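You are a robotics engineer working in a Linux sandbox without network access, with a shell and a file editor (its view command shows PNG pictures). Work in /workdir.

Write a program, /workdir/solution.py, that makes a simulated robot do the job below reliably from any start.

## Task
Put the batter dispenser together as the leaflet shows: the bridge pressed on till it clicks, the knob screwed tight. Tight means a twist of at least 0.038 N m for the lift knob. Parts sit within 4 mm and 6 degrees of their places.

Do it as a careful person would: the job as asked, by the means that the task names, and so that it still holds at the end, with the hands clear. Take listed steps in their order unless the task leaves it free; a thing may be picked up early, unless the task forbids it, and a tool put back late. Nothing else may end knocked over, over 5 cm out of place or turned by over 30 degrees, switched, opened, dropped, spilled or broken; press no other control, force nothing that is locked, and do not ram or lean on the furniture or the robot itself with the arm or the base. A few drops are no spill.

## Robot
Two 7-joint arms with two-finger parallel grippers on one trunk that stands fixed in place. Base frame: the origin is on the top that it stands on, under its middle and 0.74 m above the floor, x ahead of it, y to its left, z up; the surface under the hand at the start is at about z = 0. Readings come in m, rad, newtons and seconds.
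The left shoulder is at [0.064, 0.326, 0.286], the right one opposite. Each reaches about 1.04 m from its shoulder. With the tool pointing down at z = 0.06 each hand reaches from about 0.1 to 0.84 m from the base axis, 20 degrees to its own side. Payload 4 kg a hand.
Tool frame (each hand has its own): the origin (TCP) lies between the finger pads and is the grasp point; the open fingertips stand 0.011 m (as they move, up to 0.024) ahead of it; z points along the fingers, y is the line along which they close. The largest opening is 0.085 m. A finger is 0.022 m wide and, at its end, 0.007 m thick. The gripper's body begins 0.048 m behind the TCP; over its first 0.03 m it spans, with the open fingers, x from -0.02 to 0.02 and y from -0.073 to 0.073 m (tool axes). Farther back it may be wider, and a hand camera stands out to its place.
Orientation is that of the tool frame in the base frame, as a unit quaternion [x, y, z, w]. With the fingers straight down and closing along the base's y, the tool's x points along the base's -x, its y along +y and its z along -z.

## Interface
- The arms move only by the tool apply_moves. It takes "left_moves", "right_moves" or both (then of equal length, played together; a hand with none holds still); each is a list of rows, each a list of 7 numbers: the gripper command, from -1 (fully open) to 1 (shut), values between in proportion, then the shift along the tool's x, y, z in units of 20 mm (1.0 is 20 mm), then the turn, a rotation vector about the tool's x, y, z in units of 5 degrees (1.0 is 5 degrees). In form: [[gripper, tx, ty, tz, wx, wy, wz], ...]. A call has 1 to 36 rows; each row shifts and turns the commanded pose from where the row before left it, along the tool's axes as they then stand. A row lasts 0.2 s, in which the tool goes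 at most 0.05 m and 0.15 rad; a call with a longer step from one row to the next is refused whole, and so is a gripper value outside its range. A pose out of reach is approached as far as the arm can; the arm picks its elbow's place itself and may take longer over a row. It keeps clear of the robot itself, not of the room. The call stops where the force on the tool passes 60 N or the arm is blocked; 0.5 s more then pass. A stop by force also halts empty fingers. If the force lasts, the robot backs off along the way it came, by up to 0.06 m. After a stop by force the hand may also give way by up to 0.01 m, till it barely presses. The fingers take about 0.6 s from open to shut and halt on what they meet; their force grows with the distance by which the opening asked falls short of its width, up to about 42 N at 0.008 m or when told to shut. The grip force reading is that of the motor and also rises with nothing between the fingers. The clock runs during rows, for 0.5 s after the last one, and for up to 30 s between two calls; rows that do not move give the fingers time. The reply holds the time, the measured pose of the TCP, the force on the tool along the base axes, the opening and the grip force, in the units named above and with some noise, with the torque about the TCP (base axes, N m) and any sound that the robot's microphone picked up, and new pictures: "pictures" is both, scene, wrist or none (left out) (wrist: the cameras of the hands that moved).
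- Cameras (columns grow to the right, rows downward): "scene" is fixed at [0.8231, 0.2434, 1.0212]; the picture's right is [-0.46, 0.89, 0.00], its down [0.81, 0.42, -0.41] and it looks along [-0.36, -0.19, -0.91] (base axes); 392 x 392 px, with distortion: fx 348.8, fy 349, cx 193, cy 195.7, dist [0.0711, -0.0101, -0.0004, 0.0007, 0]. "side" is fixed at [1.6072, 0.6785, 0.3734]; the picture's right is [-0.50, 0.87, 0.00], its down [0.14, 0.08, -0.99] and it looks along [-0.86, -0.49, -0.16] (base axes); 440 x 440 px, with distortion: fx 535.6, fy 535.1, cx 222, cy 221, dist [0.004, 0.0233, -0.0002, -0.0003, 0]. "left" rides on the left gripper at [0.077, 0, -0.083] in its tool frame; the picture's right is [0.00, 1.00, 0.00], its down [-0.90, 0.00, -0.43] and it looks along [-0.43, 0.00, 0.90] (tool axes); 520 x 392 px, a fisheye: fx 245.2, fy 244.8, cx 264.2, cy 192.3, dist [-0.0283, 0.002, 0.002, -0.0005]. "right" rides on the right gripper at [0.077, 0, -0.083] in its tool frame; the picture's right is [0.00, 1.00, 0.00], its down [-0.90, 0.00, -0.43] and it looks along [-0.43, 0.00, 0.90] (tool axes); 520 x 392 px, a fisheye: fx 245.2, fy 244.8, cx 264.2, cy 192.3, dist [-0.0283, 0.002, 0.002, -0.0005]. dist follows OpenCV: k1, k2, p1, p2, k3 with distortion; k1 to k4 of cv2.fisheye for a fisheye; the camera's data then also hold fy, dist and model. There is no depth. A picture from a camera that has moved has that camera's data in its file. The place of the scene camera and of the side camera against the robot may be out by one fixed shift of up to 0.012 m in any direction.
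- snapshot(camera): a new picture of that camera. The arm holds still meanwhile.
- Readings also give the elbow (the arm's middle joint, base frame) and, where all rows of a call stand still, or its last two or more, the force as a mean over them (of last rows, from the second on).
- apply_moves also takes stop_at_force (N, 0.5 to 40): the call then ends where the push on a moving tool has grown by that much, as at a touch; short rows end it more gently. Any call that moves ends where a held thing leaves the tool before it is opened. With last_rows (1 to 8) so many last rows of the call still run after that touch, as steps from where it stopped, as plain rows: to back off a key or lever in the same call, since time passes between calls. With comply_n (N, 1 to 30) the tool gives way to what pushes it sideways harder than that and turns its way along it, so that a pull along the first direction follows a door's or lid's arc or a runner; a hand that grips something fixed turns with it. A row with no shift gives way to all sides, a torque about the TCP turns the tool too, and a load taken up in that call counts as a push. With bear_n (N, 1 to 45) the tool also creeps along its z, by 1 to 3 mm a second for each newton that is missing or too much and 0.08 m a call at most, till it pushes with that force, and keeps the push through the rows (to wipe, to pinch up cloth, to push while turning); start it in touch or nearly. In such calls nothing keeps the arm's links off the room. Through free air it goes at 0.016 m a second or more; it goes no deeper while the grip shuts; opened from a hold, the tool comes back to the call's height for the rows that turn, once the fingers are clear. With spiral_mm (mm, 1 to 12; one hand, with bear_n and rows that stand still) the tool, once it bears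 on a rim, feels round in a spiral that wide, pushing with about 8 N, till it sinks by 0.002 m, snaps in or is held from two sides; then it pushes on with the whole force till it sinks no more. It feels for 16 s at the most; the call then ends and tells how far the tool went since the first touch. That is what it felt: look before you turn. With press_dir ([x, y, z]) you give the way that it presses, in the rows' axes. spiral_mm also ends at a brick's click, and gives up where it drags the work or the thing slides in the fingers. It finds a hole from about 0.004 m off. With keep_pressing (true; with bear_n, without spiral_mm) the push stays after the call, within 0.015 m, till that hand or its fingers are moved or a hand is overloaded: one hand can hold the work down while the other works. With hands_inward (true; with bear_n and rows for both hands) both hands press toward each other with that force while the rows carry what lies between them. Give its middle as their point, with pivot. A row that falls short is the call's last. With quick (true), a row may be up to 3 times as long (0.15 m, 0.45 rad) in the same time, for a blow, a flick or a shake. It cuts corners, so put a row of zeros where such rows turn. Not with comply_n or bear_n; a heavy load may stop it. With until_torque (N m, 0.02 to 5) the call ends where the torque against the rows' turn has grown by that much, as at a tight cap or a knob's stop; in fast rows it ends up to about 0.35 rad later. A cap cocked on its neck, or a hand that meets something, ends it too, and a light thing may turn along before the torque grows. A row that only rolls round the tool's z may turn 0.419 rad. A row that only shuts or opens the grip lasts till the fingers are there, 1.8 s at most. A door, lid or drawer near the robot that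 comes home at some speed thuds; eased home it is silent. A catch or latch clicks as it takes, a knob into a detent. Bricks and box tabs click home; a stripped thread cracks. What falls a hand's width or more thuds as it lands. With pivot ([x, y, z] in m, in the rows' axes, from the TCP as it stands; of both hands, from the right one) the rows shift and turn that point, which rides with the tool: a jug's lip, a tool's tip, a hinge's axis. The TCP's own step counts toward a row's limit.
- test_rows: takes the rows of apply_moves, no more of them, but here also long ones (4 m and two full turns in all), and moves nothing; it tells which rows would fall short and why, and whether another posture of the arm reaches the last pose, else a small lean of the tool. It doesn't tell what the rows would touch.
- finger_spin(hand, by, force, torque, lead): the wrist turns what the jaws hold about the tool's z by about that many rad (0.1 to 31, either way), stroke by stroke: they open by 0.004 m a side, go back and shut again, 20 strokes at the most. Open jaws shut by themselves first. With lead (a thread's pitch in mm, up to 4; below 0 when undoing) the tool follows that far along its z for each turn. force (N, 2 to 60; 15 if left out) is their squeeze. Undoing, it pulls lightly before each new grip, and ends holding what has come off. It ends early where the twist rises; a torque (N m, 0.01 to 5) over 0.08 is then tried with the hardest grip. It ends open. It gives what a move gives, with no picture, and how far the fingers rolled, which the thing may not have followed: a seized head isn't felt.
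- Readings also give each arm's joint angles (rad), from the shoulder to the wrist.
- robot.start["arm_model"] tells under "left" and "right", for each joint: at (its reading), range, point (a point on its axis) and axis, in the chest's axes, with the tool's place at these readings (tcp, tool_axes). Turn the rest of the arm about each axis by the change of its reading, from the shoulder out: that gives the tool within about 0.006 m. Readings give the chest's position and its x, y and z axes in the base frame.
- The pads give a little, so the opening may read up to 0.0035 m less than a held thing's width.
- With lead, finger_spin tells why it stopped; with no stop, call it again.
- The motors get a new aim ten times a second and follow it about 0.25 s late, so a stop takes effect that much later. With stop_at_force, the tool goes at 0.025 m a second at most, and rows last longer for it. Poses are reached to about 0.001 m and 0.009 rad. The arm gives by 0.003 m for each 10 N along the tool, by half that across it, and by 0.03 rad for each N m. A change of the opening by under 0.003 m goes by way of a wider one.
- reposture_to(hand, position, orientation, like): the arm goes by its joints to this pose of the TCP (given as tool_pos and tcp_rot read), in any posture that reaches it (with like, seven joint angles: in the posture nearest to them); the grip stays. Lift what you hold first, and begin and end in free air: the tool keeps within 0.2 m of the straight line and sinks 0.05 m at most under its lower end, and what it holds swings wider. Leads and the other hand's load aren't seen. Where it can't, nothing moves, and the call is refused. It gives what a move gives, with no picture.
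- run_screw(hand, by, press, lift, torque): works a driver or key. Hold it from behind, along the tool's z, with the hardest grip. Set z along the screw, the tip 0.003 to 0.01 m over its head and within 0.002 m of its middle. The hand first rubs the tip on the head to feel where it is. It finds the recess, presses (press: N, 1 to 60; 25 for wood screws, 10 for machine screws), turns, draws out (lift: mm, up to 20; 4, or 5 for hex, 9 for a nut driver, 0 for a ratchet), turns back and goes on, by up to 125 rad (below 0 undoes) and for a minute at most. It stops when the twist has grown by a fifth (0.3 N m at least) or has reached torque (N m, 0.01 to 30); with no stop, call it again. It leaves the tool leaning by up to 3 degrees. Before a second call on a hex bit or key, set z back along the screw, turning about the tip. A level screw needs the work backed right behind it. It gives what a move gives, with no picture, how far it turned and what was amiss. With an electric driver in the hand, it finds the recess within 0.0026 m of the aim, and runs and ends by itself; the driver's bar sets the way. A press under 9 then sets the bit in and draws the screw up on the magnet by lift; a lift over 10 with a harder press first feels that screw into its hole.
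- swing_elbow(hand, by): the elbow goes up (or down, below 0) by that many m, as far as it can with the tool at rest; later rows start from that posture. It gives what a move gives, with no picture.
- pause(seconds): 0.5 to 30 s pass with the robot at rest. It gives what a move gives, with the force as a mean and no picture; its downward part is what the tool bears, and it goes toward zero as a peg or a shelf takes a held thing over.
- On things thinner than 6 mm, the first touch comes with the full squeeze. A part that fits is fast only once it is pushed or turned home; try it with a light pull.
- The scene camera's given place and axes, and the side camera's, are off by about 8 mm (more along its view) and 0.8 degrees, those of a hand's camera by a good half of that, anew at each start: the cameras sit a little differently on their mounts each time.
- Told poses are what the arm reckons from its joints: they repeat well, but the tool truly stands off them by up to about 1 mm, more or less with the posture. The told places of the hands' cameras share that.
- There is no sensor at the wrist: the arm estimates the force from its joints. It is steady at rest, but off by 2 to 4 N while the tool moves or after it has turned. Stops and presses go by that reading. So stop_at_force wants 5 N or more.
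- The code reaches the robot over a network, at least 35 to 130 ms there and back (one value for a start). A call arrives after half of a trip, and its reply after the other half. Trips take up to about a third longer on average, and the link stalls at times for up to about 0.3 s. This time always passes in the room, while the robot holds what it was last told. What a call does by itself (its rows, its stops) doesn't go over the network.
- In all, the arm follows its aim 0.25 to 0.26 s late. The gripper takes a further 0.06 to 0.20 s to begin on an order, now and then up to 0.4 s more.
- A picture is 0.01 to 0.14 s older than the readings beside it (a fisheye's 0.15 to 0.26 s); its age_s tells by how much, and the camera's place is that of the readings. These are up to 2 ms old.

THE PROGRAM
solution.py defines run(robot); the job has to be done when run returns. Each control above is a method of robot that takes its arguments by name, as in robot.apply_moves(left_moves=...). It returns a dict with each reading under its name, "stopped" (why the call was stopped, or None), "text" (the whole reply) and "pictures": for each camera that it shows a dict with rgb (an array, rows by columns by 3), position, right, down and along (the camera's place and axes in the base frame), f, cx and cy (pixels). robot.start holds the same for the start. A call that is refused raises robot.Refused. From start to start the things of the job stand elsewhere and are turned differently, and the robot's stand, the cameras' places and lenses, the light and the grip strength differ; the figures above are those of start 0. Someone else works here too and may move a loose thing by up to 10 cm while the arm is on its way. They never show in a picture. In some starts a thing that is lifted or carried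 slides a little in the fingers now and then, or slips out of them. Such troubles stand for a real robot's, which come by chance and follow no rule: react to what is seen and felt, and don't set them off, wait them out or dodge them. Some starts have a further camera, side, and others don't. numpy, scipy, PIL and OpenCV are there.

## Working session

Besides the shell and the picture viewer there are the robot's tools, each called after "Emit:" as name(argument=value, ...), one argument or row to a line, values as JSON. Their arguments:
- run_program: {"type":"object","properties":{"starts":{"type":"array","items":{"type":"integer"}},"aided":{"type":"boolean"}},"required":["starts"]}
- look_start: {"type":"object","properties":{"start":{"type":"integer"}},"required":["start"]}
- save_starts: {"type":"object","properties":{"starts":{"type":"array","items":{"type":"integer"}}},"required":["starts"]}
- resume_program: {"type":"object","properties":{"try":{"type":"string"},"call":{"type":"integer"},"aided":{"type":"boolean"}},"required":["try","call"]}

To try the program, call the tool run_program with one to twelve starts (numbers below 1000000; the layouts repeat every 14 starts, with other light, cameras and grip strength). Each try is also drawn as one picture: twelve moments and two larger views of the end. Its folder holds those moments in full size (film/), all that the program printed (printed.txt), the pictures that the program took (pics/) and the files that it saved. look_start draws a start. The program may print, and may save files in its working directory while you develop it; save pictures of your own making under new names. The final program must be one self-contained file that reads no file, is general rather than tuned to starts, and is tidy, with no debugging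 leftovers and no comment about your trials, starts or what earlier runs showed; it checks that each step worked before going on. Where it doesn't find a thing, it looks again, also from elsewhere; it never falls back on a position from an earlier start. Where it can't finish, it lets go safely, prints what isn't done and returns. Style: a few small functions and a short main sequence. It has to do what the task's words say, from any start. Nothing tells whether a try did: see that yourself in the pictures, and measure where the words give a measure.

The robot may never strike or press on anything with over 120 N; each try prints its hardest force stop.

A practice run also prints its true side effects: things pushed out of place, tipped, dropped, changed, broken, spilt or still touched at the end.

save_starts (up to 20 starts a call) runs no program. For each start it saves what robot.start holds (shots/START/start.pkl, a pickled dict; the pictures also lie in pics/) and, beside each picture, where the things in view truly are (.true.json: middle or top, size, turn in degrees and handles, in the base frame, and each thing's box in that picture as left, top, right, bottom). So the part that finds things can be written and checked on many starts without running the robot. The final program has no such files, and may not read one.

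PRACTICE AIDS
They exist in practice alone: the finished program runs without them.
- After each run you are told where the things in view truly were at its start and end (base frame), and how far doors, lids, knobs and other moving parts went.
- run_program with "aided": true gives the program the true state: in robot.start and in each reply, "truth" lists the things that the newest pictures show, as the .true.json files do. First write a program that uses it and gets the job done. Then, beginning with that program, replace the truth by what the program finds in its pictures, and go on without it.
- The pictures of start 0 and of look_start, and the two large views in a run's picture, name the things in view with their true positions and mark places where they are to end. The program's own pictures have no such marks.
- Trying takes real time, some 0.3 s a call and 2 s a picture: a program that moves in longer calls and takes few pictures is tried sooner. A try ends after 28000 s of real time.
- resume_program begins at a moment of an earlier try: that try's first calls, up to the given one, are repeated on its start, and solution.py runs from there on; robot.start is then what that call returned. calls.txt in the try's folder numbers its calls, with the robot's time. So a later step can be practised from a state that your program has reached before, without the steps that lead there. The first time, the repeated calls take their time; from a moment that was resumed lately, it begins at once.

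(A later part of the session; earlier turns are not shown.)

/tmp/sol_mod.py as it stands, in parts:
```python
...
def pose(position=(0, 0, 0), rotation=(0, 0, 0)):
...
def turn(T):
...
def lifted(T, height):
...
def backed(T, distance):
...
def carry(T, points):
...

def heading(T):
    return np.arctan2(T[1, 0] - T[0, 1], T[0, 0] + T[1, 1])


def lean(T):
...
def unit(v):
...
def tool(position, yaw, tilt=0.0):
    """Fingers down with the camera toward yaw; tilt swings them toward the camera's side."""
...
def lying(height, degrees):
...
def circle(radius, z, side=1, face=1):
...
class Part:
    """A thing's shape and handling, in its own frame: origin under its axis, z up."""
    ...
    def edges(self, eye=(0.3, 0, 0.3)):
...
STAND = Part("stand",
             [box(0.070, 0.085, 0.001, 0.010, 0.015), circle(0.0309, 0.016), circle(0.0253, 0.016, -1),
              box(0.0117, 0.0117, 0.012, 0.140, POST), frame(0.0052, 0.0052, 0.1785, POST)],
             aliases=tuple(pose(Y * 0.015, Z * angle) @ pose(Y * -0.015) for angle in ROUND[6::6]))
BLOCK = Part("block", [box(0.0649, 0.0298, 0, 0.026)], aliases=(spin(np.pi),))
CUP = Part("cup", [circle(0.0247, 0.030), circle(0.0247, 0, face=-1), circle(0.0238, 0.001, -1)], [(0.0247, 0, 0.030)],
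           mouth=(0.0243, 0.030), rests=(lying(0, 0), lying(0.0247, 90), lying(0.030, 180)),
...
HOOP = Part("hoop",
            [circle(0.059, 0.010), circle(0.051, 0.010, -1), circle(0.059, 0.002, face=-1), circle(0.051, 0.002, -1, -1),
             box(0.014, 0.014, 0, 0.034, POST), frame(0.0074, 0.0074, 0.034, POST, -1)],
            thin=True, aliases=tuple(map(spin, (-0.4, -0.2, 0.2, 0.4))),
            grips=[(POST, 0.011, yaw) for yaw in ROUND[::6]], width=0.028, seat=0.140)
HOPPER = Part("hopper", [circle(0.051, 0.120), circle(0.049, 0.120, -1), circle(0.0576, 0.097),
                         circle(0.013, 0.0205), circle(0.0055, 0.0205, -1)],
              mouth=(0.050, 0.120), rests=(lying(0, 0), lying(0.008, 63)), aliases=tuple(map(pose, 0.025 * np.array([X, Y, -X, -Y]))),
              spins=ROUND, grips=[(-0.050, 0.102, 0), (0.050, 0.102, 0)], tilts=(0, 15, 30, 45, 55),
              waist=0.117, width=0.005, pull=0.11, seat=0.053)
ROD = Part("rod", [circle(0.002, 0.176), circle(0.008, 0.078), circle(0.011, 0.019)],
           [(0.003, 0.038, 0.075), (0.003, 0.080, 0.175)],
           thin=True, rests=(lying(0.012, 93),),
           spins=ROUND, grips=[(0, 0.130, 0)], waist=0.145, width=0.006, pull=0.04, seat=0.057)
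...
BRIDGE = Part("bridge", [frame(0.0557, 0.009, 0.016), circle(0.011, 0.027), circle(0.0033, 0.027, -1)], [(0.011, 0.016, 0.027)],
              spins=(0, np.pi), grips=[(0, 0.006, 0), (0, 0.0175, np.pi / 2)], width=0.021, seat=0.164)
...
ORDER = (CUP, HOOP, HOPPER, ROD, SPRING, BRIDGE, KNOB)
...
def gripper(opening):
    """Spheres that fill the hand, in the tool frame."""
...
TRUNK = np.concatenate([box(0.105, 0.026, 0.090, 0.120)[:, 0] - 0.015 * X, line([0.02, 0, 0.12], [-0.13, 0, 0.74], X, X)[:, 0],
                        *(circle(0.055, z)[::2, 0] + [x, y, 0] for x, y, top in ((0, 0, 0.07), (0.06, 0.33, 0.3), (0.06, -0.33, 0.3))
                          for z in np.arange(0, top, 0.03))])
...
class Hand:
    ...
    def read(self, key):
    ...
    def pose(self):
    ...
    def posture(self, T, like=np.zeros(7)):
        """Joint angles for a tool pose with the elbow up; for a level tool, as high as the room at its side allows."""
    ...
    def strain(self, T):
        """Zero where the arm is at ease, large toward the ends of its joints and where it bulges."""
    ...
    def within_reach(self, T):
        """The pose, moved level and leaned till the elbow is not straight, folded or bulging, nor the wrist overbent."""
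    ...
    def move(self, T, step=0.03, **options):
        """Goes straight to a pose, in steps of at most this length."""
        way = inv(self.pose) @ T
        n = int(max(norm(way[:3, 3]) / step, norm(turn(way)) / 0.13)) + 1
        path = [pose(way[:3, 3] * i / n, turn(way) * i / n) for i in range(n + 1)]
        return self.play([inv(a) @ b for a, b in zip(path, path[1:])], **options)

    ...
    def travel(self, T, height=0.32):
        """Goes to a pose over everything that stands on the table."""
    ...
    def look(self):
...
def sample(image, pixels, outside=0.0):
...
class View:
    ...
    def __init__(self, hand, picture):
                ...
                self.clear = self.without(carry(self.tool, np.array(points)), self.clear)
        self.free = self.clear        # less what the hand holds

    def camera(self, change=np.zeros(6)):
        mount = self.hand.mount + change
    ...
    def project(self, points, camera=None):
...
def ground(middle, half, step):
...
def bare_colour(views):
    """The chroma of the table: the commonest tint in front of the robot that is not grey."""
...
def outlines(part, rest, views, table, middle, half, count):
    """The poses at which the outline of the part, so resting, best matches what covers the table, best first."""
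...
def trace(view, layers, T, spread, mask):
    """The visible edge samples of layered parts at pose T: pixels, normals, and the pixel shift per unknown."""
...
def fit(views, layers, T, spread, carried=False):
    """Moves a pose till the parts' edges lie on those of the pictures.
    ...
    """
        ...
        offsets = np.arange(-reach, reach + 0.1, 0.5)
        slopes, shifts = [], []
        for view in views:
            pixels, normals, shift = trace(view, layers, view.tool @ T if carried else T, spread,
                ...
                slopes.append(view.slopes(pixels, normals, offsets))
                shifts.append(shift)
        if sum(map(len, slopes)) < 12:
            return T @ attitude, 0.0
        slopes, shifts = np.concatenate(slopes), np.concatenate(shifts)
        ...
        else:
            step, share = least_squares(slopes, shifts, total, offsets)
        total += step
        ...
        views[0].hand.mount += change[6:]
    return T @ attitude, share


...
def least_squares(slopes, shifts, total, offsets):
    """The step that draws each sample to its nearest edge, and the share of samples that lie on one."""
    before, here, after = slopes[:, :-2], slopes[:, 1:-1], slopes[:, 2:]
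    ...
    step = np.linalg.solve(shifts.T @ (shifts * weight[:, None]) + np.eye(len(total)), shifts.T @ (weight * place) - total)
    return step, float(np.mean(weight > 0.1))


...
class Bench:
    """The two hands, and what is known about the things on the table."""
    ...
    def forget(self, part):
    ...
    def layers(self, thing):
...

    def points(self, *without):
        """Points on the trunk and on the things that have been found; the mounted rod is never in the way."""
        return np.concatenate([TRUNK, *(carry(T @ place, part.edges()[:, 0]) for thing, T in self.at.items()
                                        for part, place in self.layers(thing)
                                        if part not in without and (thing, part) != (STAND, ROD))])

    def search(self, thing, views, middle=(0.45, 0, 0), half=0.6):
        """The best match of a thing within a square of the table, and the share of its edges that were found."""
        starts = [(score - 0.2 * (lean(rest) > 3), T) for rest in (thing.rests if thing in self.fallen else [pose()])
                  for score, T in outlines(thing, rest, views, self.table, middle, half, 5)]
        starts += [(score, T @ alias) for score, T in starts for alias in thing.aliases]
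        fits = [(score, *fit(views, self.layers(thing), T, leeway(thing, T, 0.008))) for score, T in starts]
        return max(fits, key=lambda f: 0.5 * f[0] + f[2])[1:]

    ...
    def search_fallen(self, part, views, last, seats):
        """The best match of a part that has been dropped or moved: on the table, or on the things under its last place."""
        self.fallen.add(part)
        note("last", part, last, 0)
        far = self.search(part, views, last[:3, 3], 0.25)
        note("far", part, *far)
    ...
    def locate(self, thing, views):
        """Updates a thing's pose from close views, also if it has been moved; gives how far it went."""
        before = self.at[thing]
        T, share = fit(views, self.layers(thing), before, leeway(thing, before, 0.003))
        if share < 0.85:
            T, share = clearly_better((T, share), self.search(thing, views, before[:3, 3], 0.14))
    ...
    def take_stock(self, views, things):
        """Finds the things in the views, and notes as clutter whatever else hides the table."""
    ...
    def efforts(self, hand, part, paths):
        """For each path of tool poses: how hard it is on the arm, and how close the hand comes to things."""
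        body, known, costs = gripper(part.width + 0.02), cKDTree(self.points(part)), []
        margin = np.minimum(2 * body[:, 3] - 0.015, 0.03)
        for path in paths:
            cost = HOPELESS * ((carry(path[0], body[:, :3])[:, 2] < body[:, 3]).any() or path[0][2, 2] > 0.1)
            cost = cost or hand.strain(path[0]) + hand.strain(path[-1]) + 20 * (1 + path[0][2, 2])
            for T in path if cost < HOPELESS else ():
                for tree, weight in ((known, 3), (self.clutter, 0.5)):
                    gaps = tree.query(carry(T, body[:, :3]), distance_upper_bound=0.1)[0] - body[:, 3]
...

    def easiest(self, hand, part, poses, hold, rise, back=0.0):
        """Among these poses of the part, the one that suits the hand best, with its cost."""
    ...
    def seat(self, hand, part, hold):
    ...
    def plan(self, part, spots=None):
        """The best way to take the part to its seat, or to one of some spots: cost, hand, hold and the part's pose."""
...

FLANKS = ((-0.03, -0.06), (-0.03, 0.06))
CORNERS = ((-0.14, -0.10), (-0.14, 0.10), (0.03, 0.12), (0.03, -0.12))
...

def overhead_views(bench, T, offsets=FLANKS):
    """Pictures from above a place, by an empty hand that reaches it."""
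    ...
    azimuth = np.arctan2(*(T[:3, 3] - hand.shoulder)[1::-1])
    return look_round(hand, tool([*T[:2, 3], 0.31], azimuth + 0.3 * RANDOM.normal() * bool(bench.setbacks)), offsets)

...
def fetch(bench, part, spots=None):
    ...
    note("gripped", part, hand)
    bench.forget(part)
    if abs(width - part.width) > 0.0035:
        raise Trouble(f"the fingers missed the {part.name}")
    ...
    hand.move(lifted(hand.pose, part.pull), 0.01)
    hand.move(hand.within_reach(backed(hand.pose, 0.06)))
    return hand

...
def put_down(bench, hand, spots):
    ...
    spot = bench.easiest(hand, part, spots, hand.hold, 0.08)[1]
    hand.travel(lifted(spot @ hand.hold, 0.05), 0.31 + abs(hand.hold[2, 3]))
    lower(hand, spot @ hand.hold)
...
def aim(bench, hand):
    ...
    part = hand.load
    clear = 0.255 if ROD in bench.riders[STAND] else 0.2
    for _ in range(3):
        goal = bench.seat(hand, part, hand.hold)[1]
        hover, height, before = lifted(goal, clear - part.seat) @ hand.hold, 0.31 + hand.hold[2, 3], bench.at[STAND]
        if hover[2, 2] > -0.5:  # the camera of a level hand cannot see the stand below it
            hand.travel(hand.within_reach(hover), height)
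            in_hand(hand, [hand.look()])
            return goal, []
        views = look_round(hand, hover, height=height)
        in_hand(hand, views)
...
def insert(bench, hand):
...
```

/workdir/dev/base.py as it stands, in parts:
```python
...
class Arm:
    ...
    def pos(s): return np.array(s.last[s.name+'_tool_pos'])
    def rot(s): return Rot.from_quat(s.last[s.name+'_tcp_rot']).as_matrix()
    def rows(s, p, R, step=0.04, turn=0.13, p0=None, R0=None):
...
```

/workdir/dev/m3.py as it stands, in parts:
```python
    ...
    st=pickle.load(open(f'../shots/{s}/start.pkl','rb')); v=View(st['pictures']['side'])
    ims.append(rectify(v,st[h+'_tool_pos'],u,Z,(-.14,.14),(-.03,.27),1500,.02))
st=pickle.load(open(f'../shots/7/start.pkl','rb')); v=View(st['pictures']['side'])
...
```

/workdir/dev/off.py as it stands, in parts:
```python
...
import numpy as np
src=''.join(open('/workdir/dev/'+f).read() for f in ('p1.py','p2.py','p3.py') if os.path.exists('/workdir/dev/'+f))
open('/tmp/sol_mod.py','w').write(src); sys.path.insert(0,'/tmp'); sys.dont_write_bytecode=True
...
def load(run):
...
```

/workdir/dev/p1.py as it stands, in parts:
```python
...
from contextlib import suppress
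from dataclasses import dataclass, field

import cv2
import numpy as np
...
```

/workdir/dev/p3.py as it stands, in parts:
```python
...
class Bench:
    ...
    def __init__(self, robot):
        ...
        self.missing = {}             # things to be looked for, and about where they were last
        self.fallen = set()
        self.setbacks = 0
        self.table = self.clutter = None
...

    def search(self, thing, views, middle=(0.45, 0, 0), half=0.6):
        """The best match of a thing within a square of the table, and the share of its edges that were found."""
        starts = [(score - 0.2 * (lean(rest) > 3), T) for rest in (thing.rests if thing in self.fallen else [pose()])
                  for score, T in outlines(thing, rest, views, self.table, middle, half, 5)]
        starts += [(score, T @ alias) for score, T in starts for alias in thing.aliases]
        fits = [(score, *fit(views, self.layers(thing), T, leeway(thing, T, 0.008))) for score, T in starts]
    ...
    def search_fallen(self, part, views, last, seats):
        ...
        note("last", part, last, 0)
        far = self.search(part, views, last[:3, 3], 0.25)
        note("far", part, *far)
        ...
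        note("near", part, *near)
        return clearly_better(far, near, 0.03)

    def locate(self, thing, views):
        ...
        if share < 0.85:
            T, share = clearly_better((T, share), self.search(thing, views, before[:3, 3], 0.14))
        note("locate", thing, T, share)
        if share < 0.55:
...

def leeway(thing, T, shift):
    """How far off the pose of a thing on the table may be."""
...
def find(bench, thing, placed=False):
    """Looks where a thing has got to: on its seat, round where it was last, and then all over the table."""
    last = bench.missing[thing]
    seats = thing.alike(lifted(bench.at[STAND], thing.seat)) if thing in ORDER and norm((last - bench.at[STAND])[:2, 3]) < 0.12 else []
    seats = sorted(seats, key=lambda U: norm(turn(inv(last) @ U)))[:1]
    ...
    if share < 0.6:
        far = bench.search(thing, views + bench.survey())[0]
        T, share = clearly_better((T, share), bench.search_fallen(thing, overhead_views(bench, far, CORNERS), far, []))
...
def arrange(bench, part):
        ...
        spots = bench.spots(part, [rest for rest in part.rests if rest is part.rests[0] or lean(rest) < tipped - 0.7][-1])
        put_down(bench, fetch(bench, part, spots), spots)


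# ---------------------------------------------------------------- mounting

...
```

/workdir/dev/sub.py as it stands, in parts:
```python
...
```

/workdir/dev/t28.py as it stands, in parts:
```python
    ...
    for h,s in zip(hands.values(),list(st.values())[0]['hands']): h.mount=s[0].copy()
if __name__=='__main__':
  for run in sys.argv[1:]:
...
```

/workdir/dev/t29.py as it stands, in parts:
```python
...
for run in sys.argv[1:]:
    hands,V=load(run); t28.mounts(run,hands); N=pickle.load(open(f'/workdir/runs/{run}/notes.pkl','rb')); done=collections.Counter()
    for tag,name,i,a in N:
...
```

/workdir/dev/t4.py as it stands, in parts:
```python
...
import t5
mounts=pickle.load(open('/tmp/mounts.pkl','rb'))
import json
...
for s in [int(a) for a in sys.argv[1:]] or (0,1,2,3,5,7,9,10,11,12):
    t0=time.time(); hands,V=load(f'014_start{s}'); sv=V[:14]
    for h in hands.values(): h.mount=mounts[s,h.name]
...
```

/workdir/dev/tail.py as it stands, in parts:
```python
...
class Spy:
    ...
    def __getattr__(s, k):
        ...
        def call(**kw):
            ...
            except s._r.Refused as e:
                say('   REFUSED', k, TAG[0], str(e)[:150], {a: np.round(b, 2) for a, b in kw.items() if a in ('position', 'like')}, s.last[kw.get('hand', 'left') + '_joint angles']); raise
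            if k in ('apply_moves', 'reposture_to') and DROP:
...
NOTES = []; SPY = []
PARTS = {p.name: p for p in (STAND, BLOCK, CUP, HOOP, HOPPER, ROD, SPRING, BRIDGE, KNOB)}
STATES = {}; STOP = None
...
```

View /tmp/m1.png

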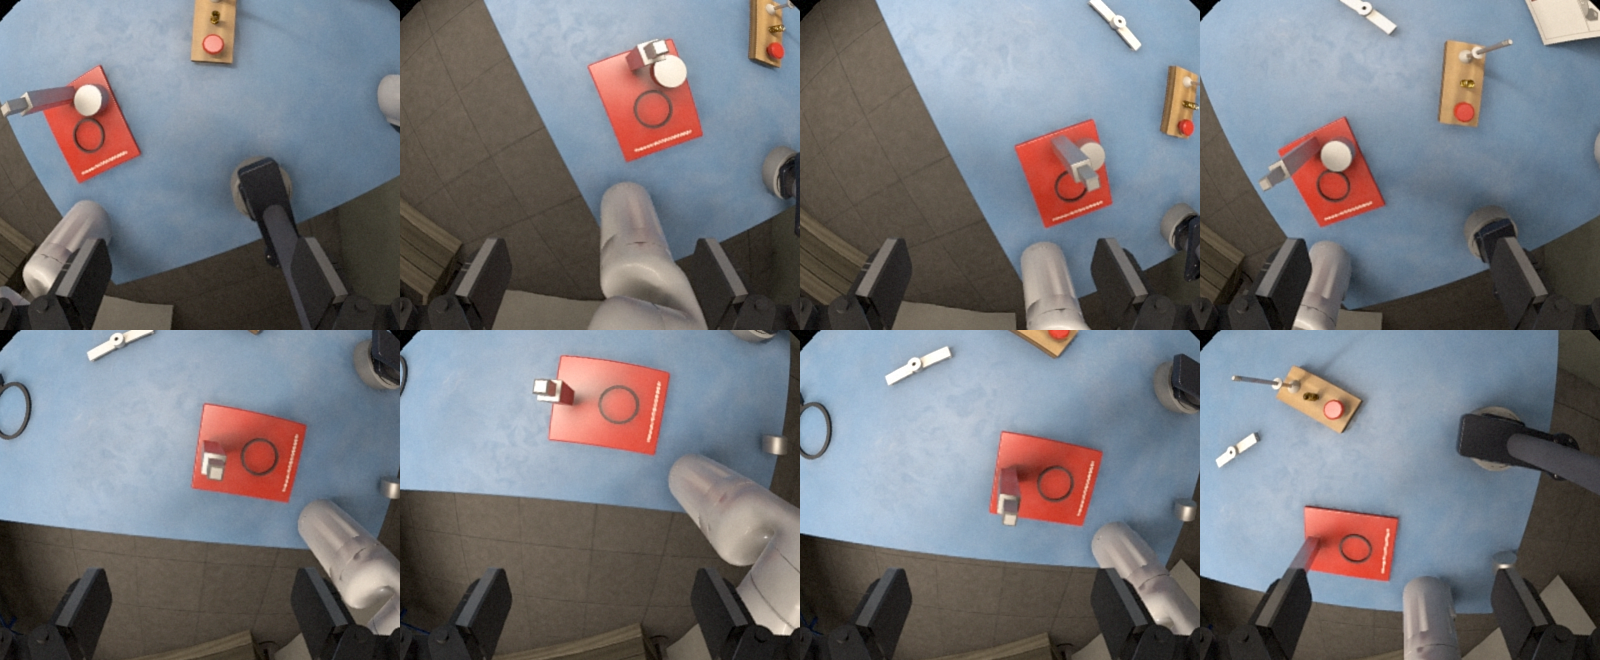

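```bash
cd /workdir/dev; cat > /tmp/e5.py <<'E'
import sys; sys.path.insert(0,'/workdir/dev')
from sub import sub
def cut(f,a,b,new):
    s=open(f).read(); i=s.index(a); j=s.index(b,i); open(f,'w').write(s[:i]+new+s[j:])
# p1
sub('p1.py','''def heading(T):''','''def between(start, end, steps):
    way = inv(start) @ end
    return [start @ pose(way[:3, 3] * f, turn(way) * f) for f in np.linspace(0, 1, steps + 1)]


def heading(T):''')
sub('p1.py','''        n = int(max(norm(way[:3, 3]) / step, norm(turn(way)) / 0.13)) + 1
        path = [pose(way[:3, 3] * i / n, turn(way) * i / n) for i in range(n + 1)]
''','''        path = between(self.pose, T, int(max(norm(way[:3, 3]) / step, norm(turn(way)) / 0.13)) + 1)
''')
sub('p1.py','''CUP = Part("cup"''','''POT = Part("pot", [circle(0.050, 0.020), circle(0.050, 0.075)])
CUP = Part("cup"''')
# p2
sub('p2.py','''        self.free = self.clear        # less what the hand holds
''','''        self.free = self.clear        # less what the hand holds
        self.known = np.zeros_like(self.clear)  # the edges of other things than the one that is sought
''')
sub('p2.py','''        slopes, shifts = [], []
''','''        slopes, shifts, known = [], [], []
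''')
sub('p2.py','''                shifts.append(shift)
''','''                shifts.append(shift)
                known.append(sample(view.known, pixels[None])[0])
''')
sub('p2.py','step, share = least_squares','step, hits = least_squares')
sub('p2.py','''    return T @ attitude, share
''','''    return T @ attitude, np.mean(hits * (1 - 0.6 * np.concatenate(known)))
''')
sub('p2.py','and the share of samples that lie on one','and which samples lie on one')
sub('p2.py','return step, float(np.mean(weight > 0.1))','return step, weight > 0.1')
# p3
cut('p3.py','    def points(self','    def search(self','''    def points(self, *without):
        """Points on the trunk and on the things that have been found."""
        return np.concatenate([TRUNK, *(carry(T @ place, part.edges()[:, 0]) for thing, T in self.at.items()
                                        for part, place in self.layers(thing) if part not in without)])

    def discount(self, views, sought):
        """Marks the edges of the other things in the views, so that they count less for the one that is sought."""
        for view in views:
            for thing in self.at.keys() - {sought, POT}:
                for pixel in trace(view, self.layers(thing), self.at[thing], np.eye(12)[0], view.free)[0]:
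                    cv2.circle(view.known, np.int32(pixel.round()).tolist(), 2, 1, -1)

''')
sub('p3.py','''        body, known, costs = gripper(part.width + 0.02), cKDTree(self.points(part)), []
''','''        body, costs = gripper(part.width + 0.02), []
        known = cKDTree(self.points(part, *self.riders[STAND].keys() & {ROD}))
''')
sub('p3.py','''            cost = cost or hand.strain(path[0]) + hand.strain(path[-1]) + 20 * (1 + path[0][2, 2])
''','''            cost = cost or hand.strain(path[0]) + hand.strain(path[-1]) + 20 * (1 + path[0][2, 2])
            cost += 0.2 * norm(turn(inv(hand.pose) @ path[0])) if hand.load else 0
''')
sub('p3.py','''    def easiest(self''','''    def clear_way(self, hand, start, end):
        """Whether the hand and what it holds can go straight from one pose to the other."""
        poses, things = between(start, end, 30), cKDTree(np.r_[self.points(), self.clutter.data])
        body = np.r_[gripper(hand.load.width), np.pad(carry(inv(hand.hold), hand.load.edges()[:, 0]), ((0, 0), (0, 1)))]
        gaps = [(things.query(carry(T, body[:, :3]))[0] - body[:, 3]).min() for T in poses]
        jumps = np.diff([hand.read("joint angles"), *map(hand.posture, poses)], axis=0)
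        return min(gaps) > min(0.03, gaps[0], gaps[-1]) - 0.003 and abs(jumps).max() < 1 and max(map(hand.strain, poses)) < 20

    def bring(self, hand, T):
        """Takes a hand to a pose: with a load by the lowest straight way that is clear, else over everything."""
        top = 0.31 + abs(hand.hold[2, 3]) if hand.load else 0.32
        for height in np.arange(T[2, 3], top, 0.04) if hand.load else ():
            start, end = (lifted(U, max(0, height - U[2, 3])) for U in (hand.pose, T))
            if self.clear_way(hand, start, end):
                note("low way", hand.load, hand)
                if not (hand.move(start) or hand.move(end, stop_at_force=12) or hand.move(T, stop_at_force=12)):
                    return
                break
        hand.travel(T, top)

    def easiest(self''')
sub('p3.py','''        self.fallen.add(part)
''','''        self.fallen.add(part)
        self.discount(views, part)
''')
sub('p3.py','''        before = self.at[thing]
        T, share = fit(''','''        before = self.at[thing]
        self.discount(views, thing)
        T, share = fit(''')
cut('p3.py','FLANKS = ','def overhead_views','''FLANKS = ((-0.03, -0.06, 0.01), (-0.03, 0.06, 0.01))
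CORNERS = ((-0.14, -0.10, 0.01), (-0.14, 0.10, 0.01), (0.03, 0.12, 0.01), (0.03, -0.12, 0.01))
STEPS_DOWN = ((0, 0, 0.03), (0, 0, 0))


def look_round(bench, hand, T, offsets):
    """Pictures from places ahead of, beside and above a tool pose, as far as the known room allows."""
    ahead, views = unit(T[:3, 0] * [1, 1, 0]), []
    sides = sorted(hand.side * np.array([hand.room - 0.03, 0.03 - hand.other.room]))
    low, high = np.minimum([0.1, sides[0], 0], T[:3, 3]), np.maximum([hand.depth - 0.05, sides[1], 1], T[:3, 3])
    for offset in offsets:
        U = hand.within_reach(pose(np.clip(T[:3, 3] + offset @ np.array([ahead, np.cross(Z, ahead), Z]), low, high), turn(T)))
        if views:
            hand.move(U, stop_at_force=12 if hand.load else None)
        else:
            bench.bring(hand, U)
        views.append(hand.look())
    return views


'''.replace(", stop_at_force=12 if hand.load else None",""))
sub('p3.py','return look_round(hand, tool(','return look_round(bench, hand, tool(')
sub('p3.py','''    clear = 0.255 if ROD in bench.riders[STAND] else 0.2
''','''    clear = 0.045 if part is CUP else 0.255 if ROD in bench.riders[STAND] else 0.2
''')
sub('p3.py','''        hover, height, before = lifted(goal, clear - part.seat) @ hand.hold, 0.31 + hand.hold[2, 3], bench.at[STAND]
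''','''        hover, before = lifted(goal, clear - part.seat) @ hand.hold, bench.at[STAND]
''')
sub('p3.py','hand.travel(hand.within_reach(hover), height)','bench.bring(hand, hand.within_reach(hover))')
sub('p3.py','look_round(hand, hover, height=height)','look_round(bench, hand, hover, STEPS_DOWN if part is CUP else FLANKS)')
sub('p3.py','hand.travel(lifted(spot @ hand.hold, 0.05), 0.31 + abs(hand.hold[2, 3]))','bench.bring(hand, lifted(spot @ hand.hold, 0.05))')
sub('p3.py','''    bench.forget(part)
    if abs(width''','''    if part is HOPPER:
        bench.at.setdefault(POT, pose(bench.at[HOPPER][:3, 3] * [1, 1, 0]))
    bench.forget(part)
    if abs(width''')
sub('p3.py','backed(hand.pose, 0.06)))\n    return hand','backed(hand.pose, 0.04)))\n    return hand')
sub('tail.py','PARTS = {p.name: p for p in (STAND, BLOCK,','PARTS = {p.name: p for p in (POT, STAND, BLOCK,')
sub('off.py','PARTS = {p.name: p for p in (STAND, BLOCK,','PARTS = {p.name: p for p in (POT, STAND, BLOCK,')
E
python /tmp/e5.py
cat > t31.py <<'E'
"""fallen search offline: run [indices]"""
from off import *
import sol_mod,t28
def truth_err(T,P,v):
    t=v.truth[P.name]; c=carry(T,Z*P.edges()[:,0,2].max()/2) if P is not HOOP else carry(T,np.array([0,.0175,.017]))
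    return '(%.0f %.0f %.0f) %.0f/%d'%(*(1e3*(c-t['centre'])),np.degrees(lean(T)),t.get('tilt',0))
def cases(run):
    hands,V=load(run); t28.mounts(run,hands); N=pickle.load(open(f'/workdir/runs/{run}/notes.pkl','rb'))
    for tag,name,i,a in N:
        if tag=='last':
            b=state(run,name if name in PARTS and name not in('stand','block') else 'cup'); P=PARTS[name]; b.forget(P)
            for v in V[i-3:i+1]: v.known[:]=0
            yield b,P,V[i-3:i+1],a[0],i
if __name__=='__main__':
  for run in sys.argv[1:]:
    for k,(b,P,vs,last,i) in enumerate(cases(run)):
        if k>3: break
        got={}; sol_mod.note=lambda *k:got.update({k[0]:k[2:]}); t0=time.time()
        seats=[lifted(b.at[STAND],P.seat)] if norm((last-b.at[STAND])[:2,3])<.12 else []
        T,q=b.search_fallen(P,vs,last,seats)
        out='%s %s v%d %.0fs'%(run,P.name,i,time.time()-t0)+''.join(' | %s %.2f %s'%(n,got[n][1],truth_err(got[n][0],P,vs[-1])) for n in('far','near'))
        if P is CUP: F,qf=fit(vs,[(P,I4)],T@lying(.03,180),[.001,.001,.001,.02,.02]); out+=' | flipped %.2f'%qf
        print(out)
E
python t31.py 028_start28 028_start40
```

```text
028_start28 cup v22 5s | far 0.23 (-159 128 -2) 90/0 | near 0.82 (0 -2 -2) 2/0 | flipped 0.80
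028_start28 hopper v42 7s | far 0.79 (-2 0 -3) 63/63 | near 0.80 (-2 0 -2) 63/63
028_start40 cup v22 4s | far 0.36 (68 -236 -2) 90/180 | near 0.69 (0 -1 0) 1/180 | flipped 0.77
028_start40 cup v29 4s | far 0.49 (9 3 -0) 90/90 | near 0.65 (3 2 -4) 91/90 | flipped 0.63
028_start40 cup v35 5s | far 0.40 (311 -254 -10) 0/90 | near 0.39 (311 -253 -9) 7/90 | flipped 0.40
028_start40 cup v41 5s | far 0.36 (168 86 -0) 90/90 | near 0.44 (168 87 -5) 83/90 | flipped 0.40
```

```bash
cd /workdir/dev; cat > t32.py <<'E'
from off import *
import t28
FLOOR=Part('floor',[circle(0.0238,0.001,-1)],mouth=CUP.mouth)
ims=[]
for run in ('027_start28','027_start31','027_start33','027_start34','027_start36','027_start40','028_start28','028_start40','025_start23','025_start27'):
    hands,V=load(run); t28.mounts(run,hands); N=pickle.load(open(f'/workdir/runs/{run}/notes.pkl','rb')); out=[]
    for tag,name,i,a in N:
        if name=='cup' and tag=='locate' and V[i].truth['cup'].get('tilt',0) in(0,1,2,180) and len(out)<6:
            U=tp(V[i],'cup'); T,q=fit(V[i:i+1],[(CUP,I4)],U,[.002,.002]); F,qf=fit(V[i:i+1],[(CUP,I4)],T@lying(.03,180),[.001,.001])
            if q<.5: continue
            out.append('%s%.2f/%.2f/%.2f'%('F' if V[i].truth['cup']['tilt']==180 else '',q,qf,fit(V[i:i+1],[(FLOOR,I4)],T,[.0002,.0002])[1]))
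            if len(out)==2 or 'F' in out[-1]: ims.append(overlay(V[i],[(CUP,I4)],T,size=260,pad=12))
    print(run,*out)
show(ims,6)
E
python t32.py
```

```text
027_start28 0.91/0.89/0.85 0.84/0.92/0.68
027_start31 0.82/0.92/0.66 0.60/0.69/0.27
027_start33 0.92/0.97/0.92 0.94/0.98/0.93 0.91/0.92/0.92 0.91/0.97/0.81 0.90/0.91/0.90 0.77/0.80/0.79
027_start34 0.94/0.95/0.89 0.62/0.50/0.00 0.83/0.73/1.00 0.77/0.75/0.94 0.97/0.95/0.95 0.96/0.91/0.93
027_start36 0.76/0.82/0.62 0.80/0.74/0.70
027_start40 0.96/0.89/1.00 0.87/0.88/0.95 0.92/0.93/0.95 0.83/0.84/0.70 0.81/0.87/0.76 0.86/0.88/0.76
028_start28 0.92/0.93/0.95 0.87/0.95/0.68 0.87/0.86/1.00 0.87/0.95/0.55
028_start40 0.93/0.92/0.95 0.89/0.88/0.95 F0.62/1.00/0.24 F0.75/0.93/0.22
025_start23 0.76/0.82/0.71 0.75/0.72/0.70
025_start27 0.88/0.91/0.85 0.82/0.81/0.89
```

View /tmp/m1.png

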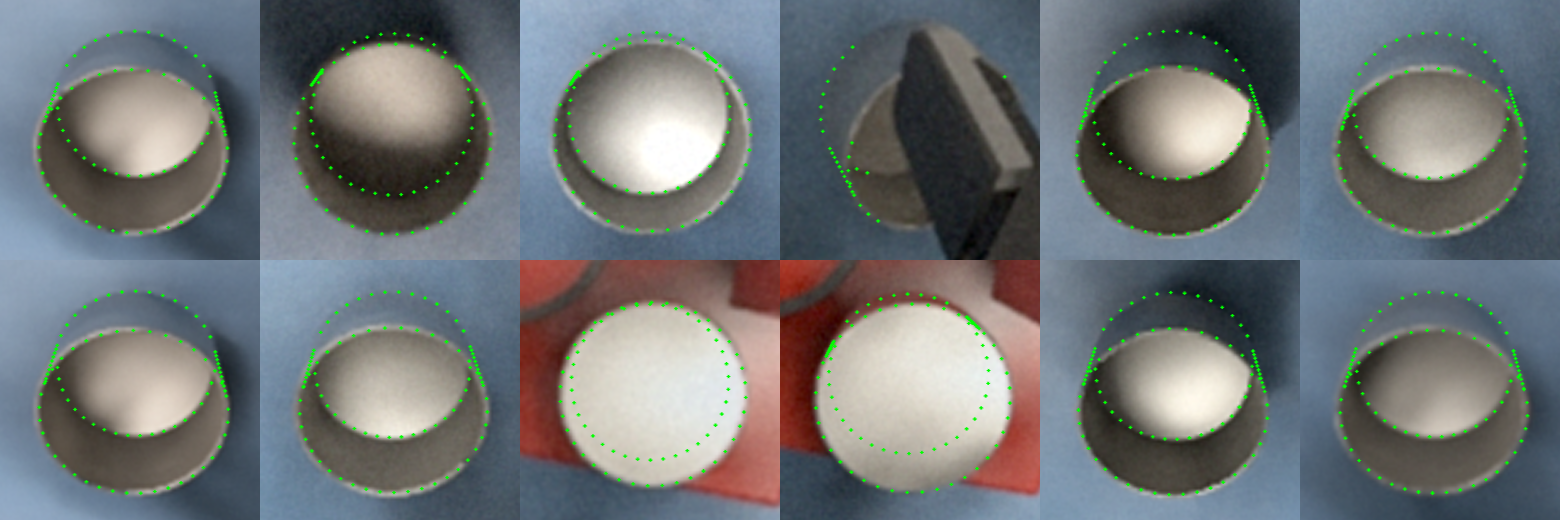

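```bash
cd /workdir/dev; cat > /tmp/e6.py <<'E'
import sys; sys.path.insert(0,'/workdir/dev')
from sub import sub
def cut(f,a,b,new):
    s=open(f).read(); i=s.index(a); j=s.index(b,i); open(f,'w').write(s[:i]+new+s[j:])
sub('p3.py','''        self.fallen = set()
''','')
sub('p3.py','''        self.fallen.add(part)
''','')
sub('p3.py','def search(self, thing, views, middle=(0.45, 0, 0), half=0.6):','def search(self, thing, views, rests=(pose(),), middle=(0.45, 0, 0), half=0.6):')
sub('p3.py','''        starts = [(score - 0.2 * (lean(rest) > 3), T) for rest in (thing.rests if thing in self.fallen else [pose()])
                  for score, T in outlines(thing, rest, views, self.table, middle, half, 5)]
''','''        starts = [start for rest in rests for start in outlines(thing, rest, views, self.table, middle, half, 5)]
''')
sub('p3.py','self.search(part, views, last[:3, 3], 0.25)','self.search(part, views, part.rests, last[:3, 3], 0.25)')
sub('p3.py','''            T, share = clearly_better((T, share), self.search(thing, views, before[:3, 3], 0.14))
''','''            rest = min(thing.rests, key=lambda rest: abs(lean(rest) - lean(before)))
            T, share = clearly_better((T, share), self.search(thing, views, [rest], before[:3, 3], 0.14))
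''')
sub('p3.py','bench.search(thing, views + bench.survey())[0]','bench.search(thing, views + bench.survey(), thing.rests)[0]')
sub('p3.py','''        return clearly_better(far, near, 0.03)
''','''        T, share = clearly_better(far, near, 0.03)
        if part is CUP and abs(T[2, 2]) > 0.8 and looks_hollow(views, T) != (T[2, 2] > 0):
            T = T @ CUP.rests[-1]
        return T, share
''')
sub('p3.py','''def leeway(''','''def looks_hollow(views, T):
    """Whether the top of a standing cup shows a bright floor and a dark wall, rather than a plain underside."""
    top = ground(T[:3, 3], 0.015, 0.002) + Z * (carry(T, Z * 0.015)[2] + 0.015)
    shades = [np.percentile(sample(view.image, view.project(top)).sum(-1), (10, 90)) for view in views]
    note("hollow %s" % np.round([bright / dark for dark, bright in shades], 2), CUP, T, 0)
    return np.median([bright / dark for dark, bright in shades]) > 1.25


def leeway(''')
sub('p3.py','''        put_down(bench, fetch(bench, part, spots), spots)
''','''        put_down(bench, fetch(bench, part, spots), spots)
        if tipped > 0.7:
            find(bench, part)
''')
sub('p3.py','''    last = bench.missing[thing]
''','''    last = bench.missing.setdefault(thing, bench.at.get(thing))
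''')
E
python /tmp/e6.py; cat > t33.py <<'E'
from off import *
import t28,sol_mod
for run in ('027_start28','027_start31','027_start33','027_start34','027_start36','027_start40','028_start28','028_start40','025_start23','025_start27'):
    hands,V=load(run); t28.mounts(run,hands); N=pickle.load(open(f'/workdir/runs/{run}/notes.pkl','rb')); out=[]
    sol_mod.note=lambda t,*a:out.append(t[7:])
    for tag,name,i,a in N:
        t=V[i].truth.get('cup',{})
        if name=='cup' and tag in('seat','far') and t.get('tilt',0) in(0,1,2,180) and len(out)<5:
            if t.get('tilt')==180: out.append('F')
            looks_hollow(V[i-(3 if tag=='far' and run>'028' else 1):i+1],tp(V[i],'cup'))
    print(run,*out)
E
python t33.py
```

```text
027_start28 [1.9 1.6]
027_start31 [1.96 2.25]
027_start33 [2.69 2.23] [2.69 2.23] [2.19 2.07] [1.8  1.56]
027_start34 [3.95 2.89] [2.82 2.68] [2.82 2.68] [2.67 2.43] [2.67 2.43]
027_start36 [2.23 2.05]
027_start40 [2.24 2.13] [4.48 2.85] [2.91 2.98]
028_start28 [3.8  3.15 2.52 2.9 ] [2.33 1.6 ]
028_start40 F [1.4  1.06 1.56 1.39]
025_start23 [2.36 1.97]
025_start27 [2.07 1.99]
```

```bash
cd /workdir/dev; python - <<'E'
from sub import sub
sub('p3.py','return np.median([bright / dark for dark, bright in shades]) > 1.25','return all(bright > 1.25 * dark for dark, bright in shades)')
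E
cat > t34.py <<'E'
"""which carries find a low way (layouts from 014)"""
from off import *
import sol_mod
mounts=pickle.load(open('/tmp/mounts.pkl','rb'))
class Fake:
    Refused=KeyError; start={}
def put(h,T): h.reply=dict(h.reply); h.reply.update({h.name+'_tool_pos':T[:3,3],h.name+'_tcp_rot':Rotation.from_matrix(T[:3,:3]).as_quat(),h.name+'_joint angles':h.posture(T)})
for s in (0,1,2,3,5,7,9,10,11,12):
    hands,V=load(f'014_start{s}'); sv=V[:14]
    for h in hands.values(): h.mount=mounts[s,h.name]
    b=Bench(Fake); b.table=bare_colour(sv[:6])
    for p in (STAND,BLOCK,CUP,HOOP,HOPPER,BRIDGE): b.at[p]=tp(sv[-1],p.name)
    b.take_stock(sv,()); out=f'{s:2d}'
    for p in ORDER:
        c,h,H,T=b.plan(p)
        if p is HOPPER: b.at[POT]=pose(b.at[p][:3,3]*[1,1,0])
        b.forget(p); h.load,h.hold=p,H; put(h,h.within_reach(backed(lifted(T@H,p.pull),.04)))
        G=b.seat(h,p,H)[1]; clear=.045+.03 if p is CUP else .265 if ROD in b.riders[STAND] else .21
        E=lifted(G,clear-p.seat)@H
        if p is not CUP: a=unit(E[:3,0]*[1,1,0]); E=pose(-.03*a-.06*np.cross(Z,a))@E
        E=h.within_reach(E); got='high'
        for z in np.arange(E[2,3],.31+H[2,3],.04):
            if b.clear_way(h,*(lifted(U,max(0,z-U[2,3])) for U in (h.pose,E))): got='%.2f'%(z-H[2,3]); break
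        out+=' | %s %s %s'%(p.name,h.name[0],got); h.load=None; b.riders[STAND][p]=lifted(I4,p.seat)
    print(out,flush=True)
E
python t34.py
```

```text
 0 | cup l 0.07 | hoop l 0.21 | hopper l 0.21 | rod l 0.21 | spring l 0.27 | bridge r high | knob l 0.27
 1 | cup r 0.23 | hoop r 0.21 | hopper l 0.21 | rod l 0.21 | spring l 0.27 | bridge r 0.27 | knob l 0.27
 2 | cup r high | hoop l 0.21 | hopper r 0.21 | rod r high | spring l 0.27 | bridge r high | knob l 0.27
 3 | cup r high | hoop r high | hopper l 0.21 | rod r 0.21 | spring l 0.27 | bridge l 0.27 | knob l 0.27
 5 | cup l high | hoop r high | hopper l 0.21 | rod l 0.21 | spring l 0.27 | bridge r 0.30 | knob l 0.27
 7 | cup r 0.07 | hoop r 0.21 | hopper l 0.21 | rod l 0.21 | spring l 0.27 | bridge l 0.27 | knob l high
 9 | cup l 0.11 | hoop r 0.21 | hopper l 0.21 | rod l 0.21 | spring l high | bridge l 0.27 | knob l high
10 | cup l 0.19 | hoop l 0.21 | hopper l 0.21 | rod l 0.21 | spring l 0.27 | bridge r 0.27 | knob l 0.27
11 | cup r 0.20 | hoop l 0.21 | hopper r 0.21 | rod l 0.21 | spring l 0.27 | bridge l 0.27 | knob l 0.27
12 | cup r 0.19 | hoop l 0.21 | hopper r high | rod r 0.21 | spring r 0.27 | bridge r 0.27 | knob r 0.27
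```

```bash
cd /workdir/dev; python - <<'E'
s=open('t34.py').read()
s=s.replace("        out+=' | %s %s %s'","""        if got=='high':
            P=between(*(lifted(U,max(0,z-U[2,3])) for U in (h.pose,E)),30); things=cKDTree(np.r_[b.points(),b.clutter.data])
            body=np.r_[gripper(p.width),np.pad(carry(inv(H),p.edges()[:,0]),((0,0),(0,1)))]
            gaps=[(things.query(carry(T,body[:,:3]))[0]-body[:,3]).min() for T in P]; Q=np.array([h.read('joint angles'),*map(h.posture,P)])
            print('   ',s,p.name,'gap %.3f %.3f %.3f'%(gaps[0],min(gaps),gaps[-1]),'jump',abs(np.diff(Q,axis=0)).max(0).round(1),'strain %.0f %.0f %.0f'%(h.strain(P[0]),max(map(h.strain,P)),h.strain(P[-1])),'q7',Q[[0,-1],6].round(1),P[0][:2,3].round(2),P[-1][:2,3].round(2))
        out+=' | %s %s %s'""").replace("    print(out,flush=True)","")
open('/tmp/t34b.py','w').write("import sys; sys.path.insert(0,'/workdir/dev')\n"+s)
E
python /tmp/t34b.py
```

```text
    0 bridge gap 0.161 0.093 0.093 jump [0.  0.2 0.  0.5 0.  0.7 6.2] strain 0 9 0 q7 [ 2.2 -2.6] [0.29 0.15] [0.4  0.12]
    2 cup gap 0.165 0.103 0.109 jump [0.  0.2 0.  0.4 0.  0.6 6.2] strain 0 9 0 q7 [-2.6  1.5] [0.4  0.11] [0.21 0.15]
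    2 rod gap 0.177 0.131 0.136 jump [0.  0.1 0.  0.6 0.  0.7 0. ] strain 21 315 315 q7 [2.2 2. ] [ 0.17 -0.1 ] [0.23 0.21]
    2 bridge gap 0.240 0.091 0.093 jump [0.  0.1 0.  0.8 0.  0.8 0. ] strain 312 313 0 q7 [ 0.1 -0.9] [0.55 0.13] [0.2  0.08]
    3 cup gap 0.116 0.109 0.109 jump [0.  0.2 0.  0.4 0.1 0.6 6.2] strain 0 9 0 q7 [ 2.4 -1.5] [0.11 0.11] [ 0.53 -0.09]
    3 hoop gap 0.135 0.106 0.106 jump [0.  0.1 0.  0.9 0.  0.8 6.2] strain 312 315 0 q7 [ 2.7 -1.9] [0.52 0.14] [ 0.55 -0.06]
    5 cup gap 0.151 0.105 0.109 jump [0.  0.2 0.  0.4 0.  0.6 6.2] strain 0 8 0 q7 [ 2.6 -1.9] [ 0.18 -0.11] [0.21 0.06]
    5 hoop gap 0.088 0.083 0.116 jump [0.  0.1 0.  0.6 0.  0.6 0. ] strain 312 312 0 q7 [-0.9 -1.7] [0.33 0.31] [ 0.22 -0.02]
    7 knob gap 0.219 0.083 0.091 jump [0.  0.2 0.  0.7 0.  0.7 0. ] strain 312 313 0 q7 [-0.1 -0.2] [ 0.36 -0.28] [0.12 0.03]
    9 spring gap 0.081 0.069 0.093 jump [0.  0.1 0.  0.8 0.  0.7 0.2] strain 309 310 0 q7 [1.1 1.1] [ 0.19 -0.37] [0.13 0.05]
    9 knob gap 0.092 0.063 0.083 jump [0.  0.1 0.  0.7 0.  0.7 0.1] strain 307 307 0 q7 [0.5 0.3] [ 0.2 -0.4] [0.1  0.03]
    12 hopper gap 0.090 0.090 0.133 jump [0.  0.1 0.  0.5 0.  0.5 0. ] strain 314 315 3 q7 [1.4 0.2] [ 0.67 -0.14] [0.21 0.2 ]
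```

```bash
cd /workdir/dev; python - <<'E'
from sub import sub
sub('p3.py','''            cost = cost or hand.strain(path[0]) + hand.strain(path[-1]) + 20 * (1 + path[0][2, 2])
            cost += 0.2 * norm(turn(inv(hand.pose) @ path[0])) if hand.load else 0
''','''            cost = cost or (hand.strain(path[0]) + hand.strain(path[-1]) + 20 * (1 + path[0][2, 2])
                            + 0.3 * abs(hand.posture(path[0]) - hand.read("joint angles"))[6])
''')
s=open('t34.py').read().replace("    b.take_stock(sv,())","    for h in b.hands: put(h,tool([0.44, 0.30 * h.side, 0.88], 0, 1.2))\n    b.take_stock(sv,())").replace("h.load=None;","h.load=None; put(h,E);"); open('t34.py','w').write(s)
E
python t34.py
```

```text
 0 | cup r 0.15 | hoop l 0.21 | hopper l 0.21 | rod r 0.21 | spring l 0.27 | bridge r 0.27 | knob l 0.27
 1 | cup r 0.23 | hoop r 0.21 | hopper l 0.21 | rod l 0.21 | spring l 0.27 | bridge r 0.27 | knob l 0.27
 2 | cup r 0.11 | hoop l 0.21 | hopper r 0.21 | rod r high | spring l 0.27 | bridge r high | knob l 0.27
 3 | cup r 0.15 | hoop r 0.21 | hopper l 0.21 | rod r 0.21 | spring l 0.27 | bridge r 0.27 | knob l 0.27
 5 | cup l 0.07 | hoop r high | hopper l 0.21 | rod l 0.21 | spring l 0.27 | bridge r 0.30 | knob l 0.27
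 7 | cup r 0.07 | hoop r 0.21 | hopper l 0.21 | rod r 0.21 | spring l 0.27 | bridge l 0.27 | knob l high
 9 | cup l 0.11 | hoop r 0.21 | hopper r 0.21 | rod l 0.21 | spring l high | bridge l 0.27 | knob l high
10 | cup r 0.19 | hoop l 0.21 | hopper l 0.21 | rod l 0.21 | spring l 0.27 | bridge r 0.27 | knob l 0.27
11 | cup r 0.20 | hoop l 0.21 | hopper r 0.21 | rod l 0.21 | spring l 0.27 | bridge r 0.27 | knob l 0.27
12 | cup r high | hoop l 0.21 | hopper r high | rod r 0.21 | spring r 0.27 | bridge r 0.27 | knob r 0.27
```

```bash
cd /workdir/dev; cat > /tmp/e7.py <<'E'
import sys; sys.path.insert(0,'/workdir/dev')
from sub import sub
def cut(f,a,b,new):
    s=open(f).read(); i=s.index(a); j=s.index(b,i); open(f,'w').write(s[:i]+new+s[j:])
cut('p3.py','    def clear_way','    def easiest','''    def low_way(self, hand, T, top):
        """The corners of the lowest way to a pose that is clear for the hand and its load, if there is one."""
        things = cKDTree(np.r_[self.points(), self.clutter.data])
        body = np.r_[gripper(hand.load.width), np.pad(carry(inv(hand.hold), hand.load.edges()[:, 0]), ((0, 0), (0, 1)))]
        aside = unit(np.cross(Z, (T - hand.pose)[:3, 3]))
        for height, detour in product(np.arange(T[2, 3], top, 0.04), (0, 0.1, -0.1, 0.2, -0.2)):
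            start, end = (lifted(U, max(0, height - U[2, 3])) for U in (hand.pose, T))
            corner = pose(detour * aside) @ between(start, end, 2)[1]
            poses = between(start, corner, 15) + between(corner, end, 15)
            gaps = [(things.query(carry(U, body[:, :3]))[0] - body[:, 3]).min() for U in poses]
            if min(gaps) > min(0.03, gaps[0], gaps[-1]) - 0.003 and max(map(hand.strain, poses)) < 20:
                if abs(np.diff([hand.read("joint angles"), *map(hand.posture, poses)], axis=0)).max() < 1:
                    return start, corner, end, T

    def bring(self, hand, T):
        """Takes a hand to a pose: with a load by a low way where there is one, else over everything."""
        top = 0.31 + abs(hand.hold[2, 3]) if hand.load else 0.32
        way = hand.load and self.low_way(hand, T, top)
        note("low way", hand.load, hand, way[1]) if way else None
        if not way or any(hand.move(U, stop_at_force=12) for U in way):
            hand.travel(T, top)

''')
sub('p1.py','from dataclasses import dataclass, field\n','from dataclasses import dataclass, field\nfrom itertools import product\n')
cut('t34.py','        for z in np.arange(E','        out+=','''        w=b.low_way(h,E,.31+H[2,3])
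        if w: got='%.2f d%.1f'%(w[1][2,3]-H[2,3],norm((w[1]-(w[0]+w[2])/2)[:2,3]))
''')
E
python /tmp/e7.py; time python t34.py
```

```text
 0 | cup r 0.07 d0.1 | hoop l 0.21 d0.0 | hopper l 0.21 d0.0 | rod r 0.21 d0.0 | spring l 0.27 d0.0 | bridge r 0.27 d0.0 | knob l 0.27 d0.0
 1 | cup r 0.15 d0.1 | hoop r 0.21 d0.0 | hopper l 0.21 d0.0 | rod l 0.21 d0.0 | spring l 0.27 d0.0 | bridge r 0.27 d0.0 | knob l 0.27 d0.0
 2 | cup r 0.07 d0.1 | hoop l 0.21 d0.0 | hopper r 0.21 d0.0 | rod r high | spring l 0.27 d0.0 | bridge r high | knob l 0.27 d0.0
 3 | cup r 0.08 d0.1 | hoop r 0.21 d0.0 | hopper l 0.21 d0.0 | rod r 0.21 d0.0 | spring l 0.27 d0.0 | bridge r 0.27 d0.0 | knob l 0.27 d0.0
 5 | cup l 0.07 d0.0 | hoop r high | hopper l 0.21 d0.0 | rod l 0.21 d0.0 | spring l 0.27 d0.0 | bridge r 0.27 d0.1 | knob l 0.27 d0.0
 7 | cup r 0.07 d0.0 | hoop r 0.21 d0.0 | hopper l 0.21 d0.0 | rod r 0.21 d0.0 | spring l 0.27 d0.0 | bridge l 0.27 d0.0 | knob l high
 9 | cup l 0.11 d0.0 | hoop r 0.21 d0.0 | hopper r 0.21 d0.0 | rod l 0.21 d0.0 | spring l high | bridge l 0.27 d0.0 | knob l high
10 | cup r 0.07 d0.1 | hoop l 0.21 d0.0 | hopper l 0.21 d0.0 | rod l 0.21 d0.0 | spring l 0.27 d0.0 | bridge r 0.27 d0.0 | knob l 0.27 d0.0
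11 | cup r 0.07 d0.2 | hoop l 0.21 d0.0 | hopper r 0.21 d0.0 | rod l 0.21 d0.0 | spring l 0.27 d0.0 | bridge r 0.27 d0.0 | knob l 0.27 d0.0
12 | cup r high | hoop l 0.21 d0.0 | hopper r high | rod r 0.21 d0.0 | spring r 0.27 d0.0 | bridge r 0.27 d0.0 | knob r 0.27 d0.0
real	0m40.395s
user	0m40.521s
sys	0m0.076s
```

```bash
cd /workdir/dev; sed -e 's/for s in (0,1,2,3,5,7,9,10,11,12)/for s in (2,12)/' -e "s/^        out+=' | %s %s %s'/        if not w: print(p.name,h.pose[:3,3].round(2),E[:3,3].round(2),[round(h.strain(U)) for U in between(lifted(h.pose,max(0,(E-h.pose)[2,3])),E,8)],h.posture(h.pose).round(1),h.posture(E).round(1))\n&/" t34.py > t34b.py; python t34b.py
```

```text
rod [ 0.17 -0.1   0.24] [0.27 0.17 0.36] [23, 0, 0, 0, 0, 0, 0, 0, 0] [ 1.1 -0.   0.   2.1  0.   1.1  1.2] [ 1.2  0.6 -0.   0.9 -0.   1.7  1.3]
bridge [0.55 0.13 0.1 ] [0.27 0.14 0.31] [312, 6, 2, 0, 0, 0, 0, 0, 0] [ 0.8  1.1 -0.   0.7  0.   1.3  1.7] [ 1.1  0.5 -0.   1.2  0.   1.5  0.8]
 2 | cup r 0.07 d0.1 | hoop l 0.21 d0.0 | hopper r 0.21 d0.0 | rod r high | spring l 0.27 d0.0 | bridge r high | knob l 0.27 d0.0
cup [ 0.5  -0.12  0.09] [0.21 0.23 0.11] [0, 0, 0, 0, 0, 0, 3, 6, 0] [ 0.4  0.7 -0.   1.7  0.   0.8 -0.1] [ 1.3  0.8 -0.   1.3  0.   1.   2.6]
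hopper [ 0.67 -0.14  0.28] [0.24 0.23 0.34] [313, 1, 0, 0, 0, 0, 0, 0, 0] [ 0.3  0.9 -0.   0.5  0.   1.7  1.4] [ 1.3  0.7 -0.   0.7 -0.   1.7  1.6]
12 | cup r high | hoop l 0.21 d0.0 | hopper r high | rod r 0.21 d0.0 | spring r 0.27 d0.0 | bridge r 0.27 d0.0 | knob r 0.27 d0.0
```

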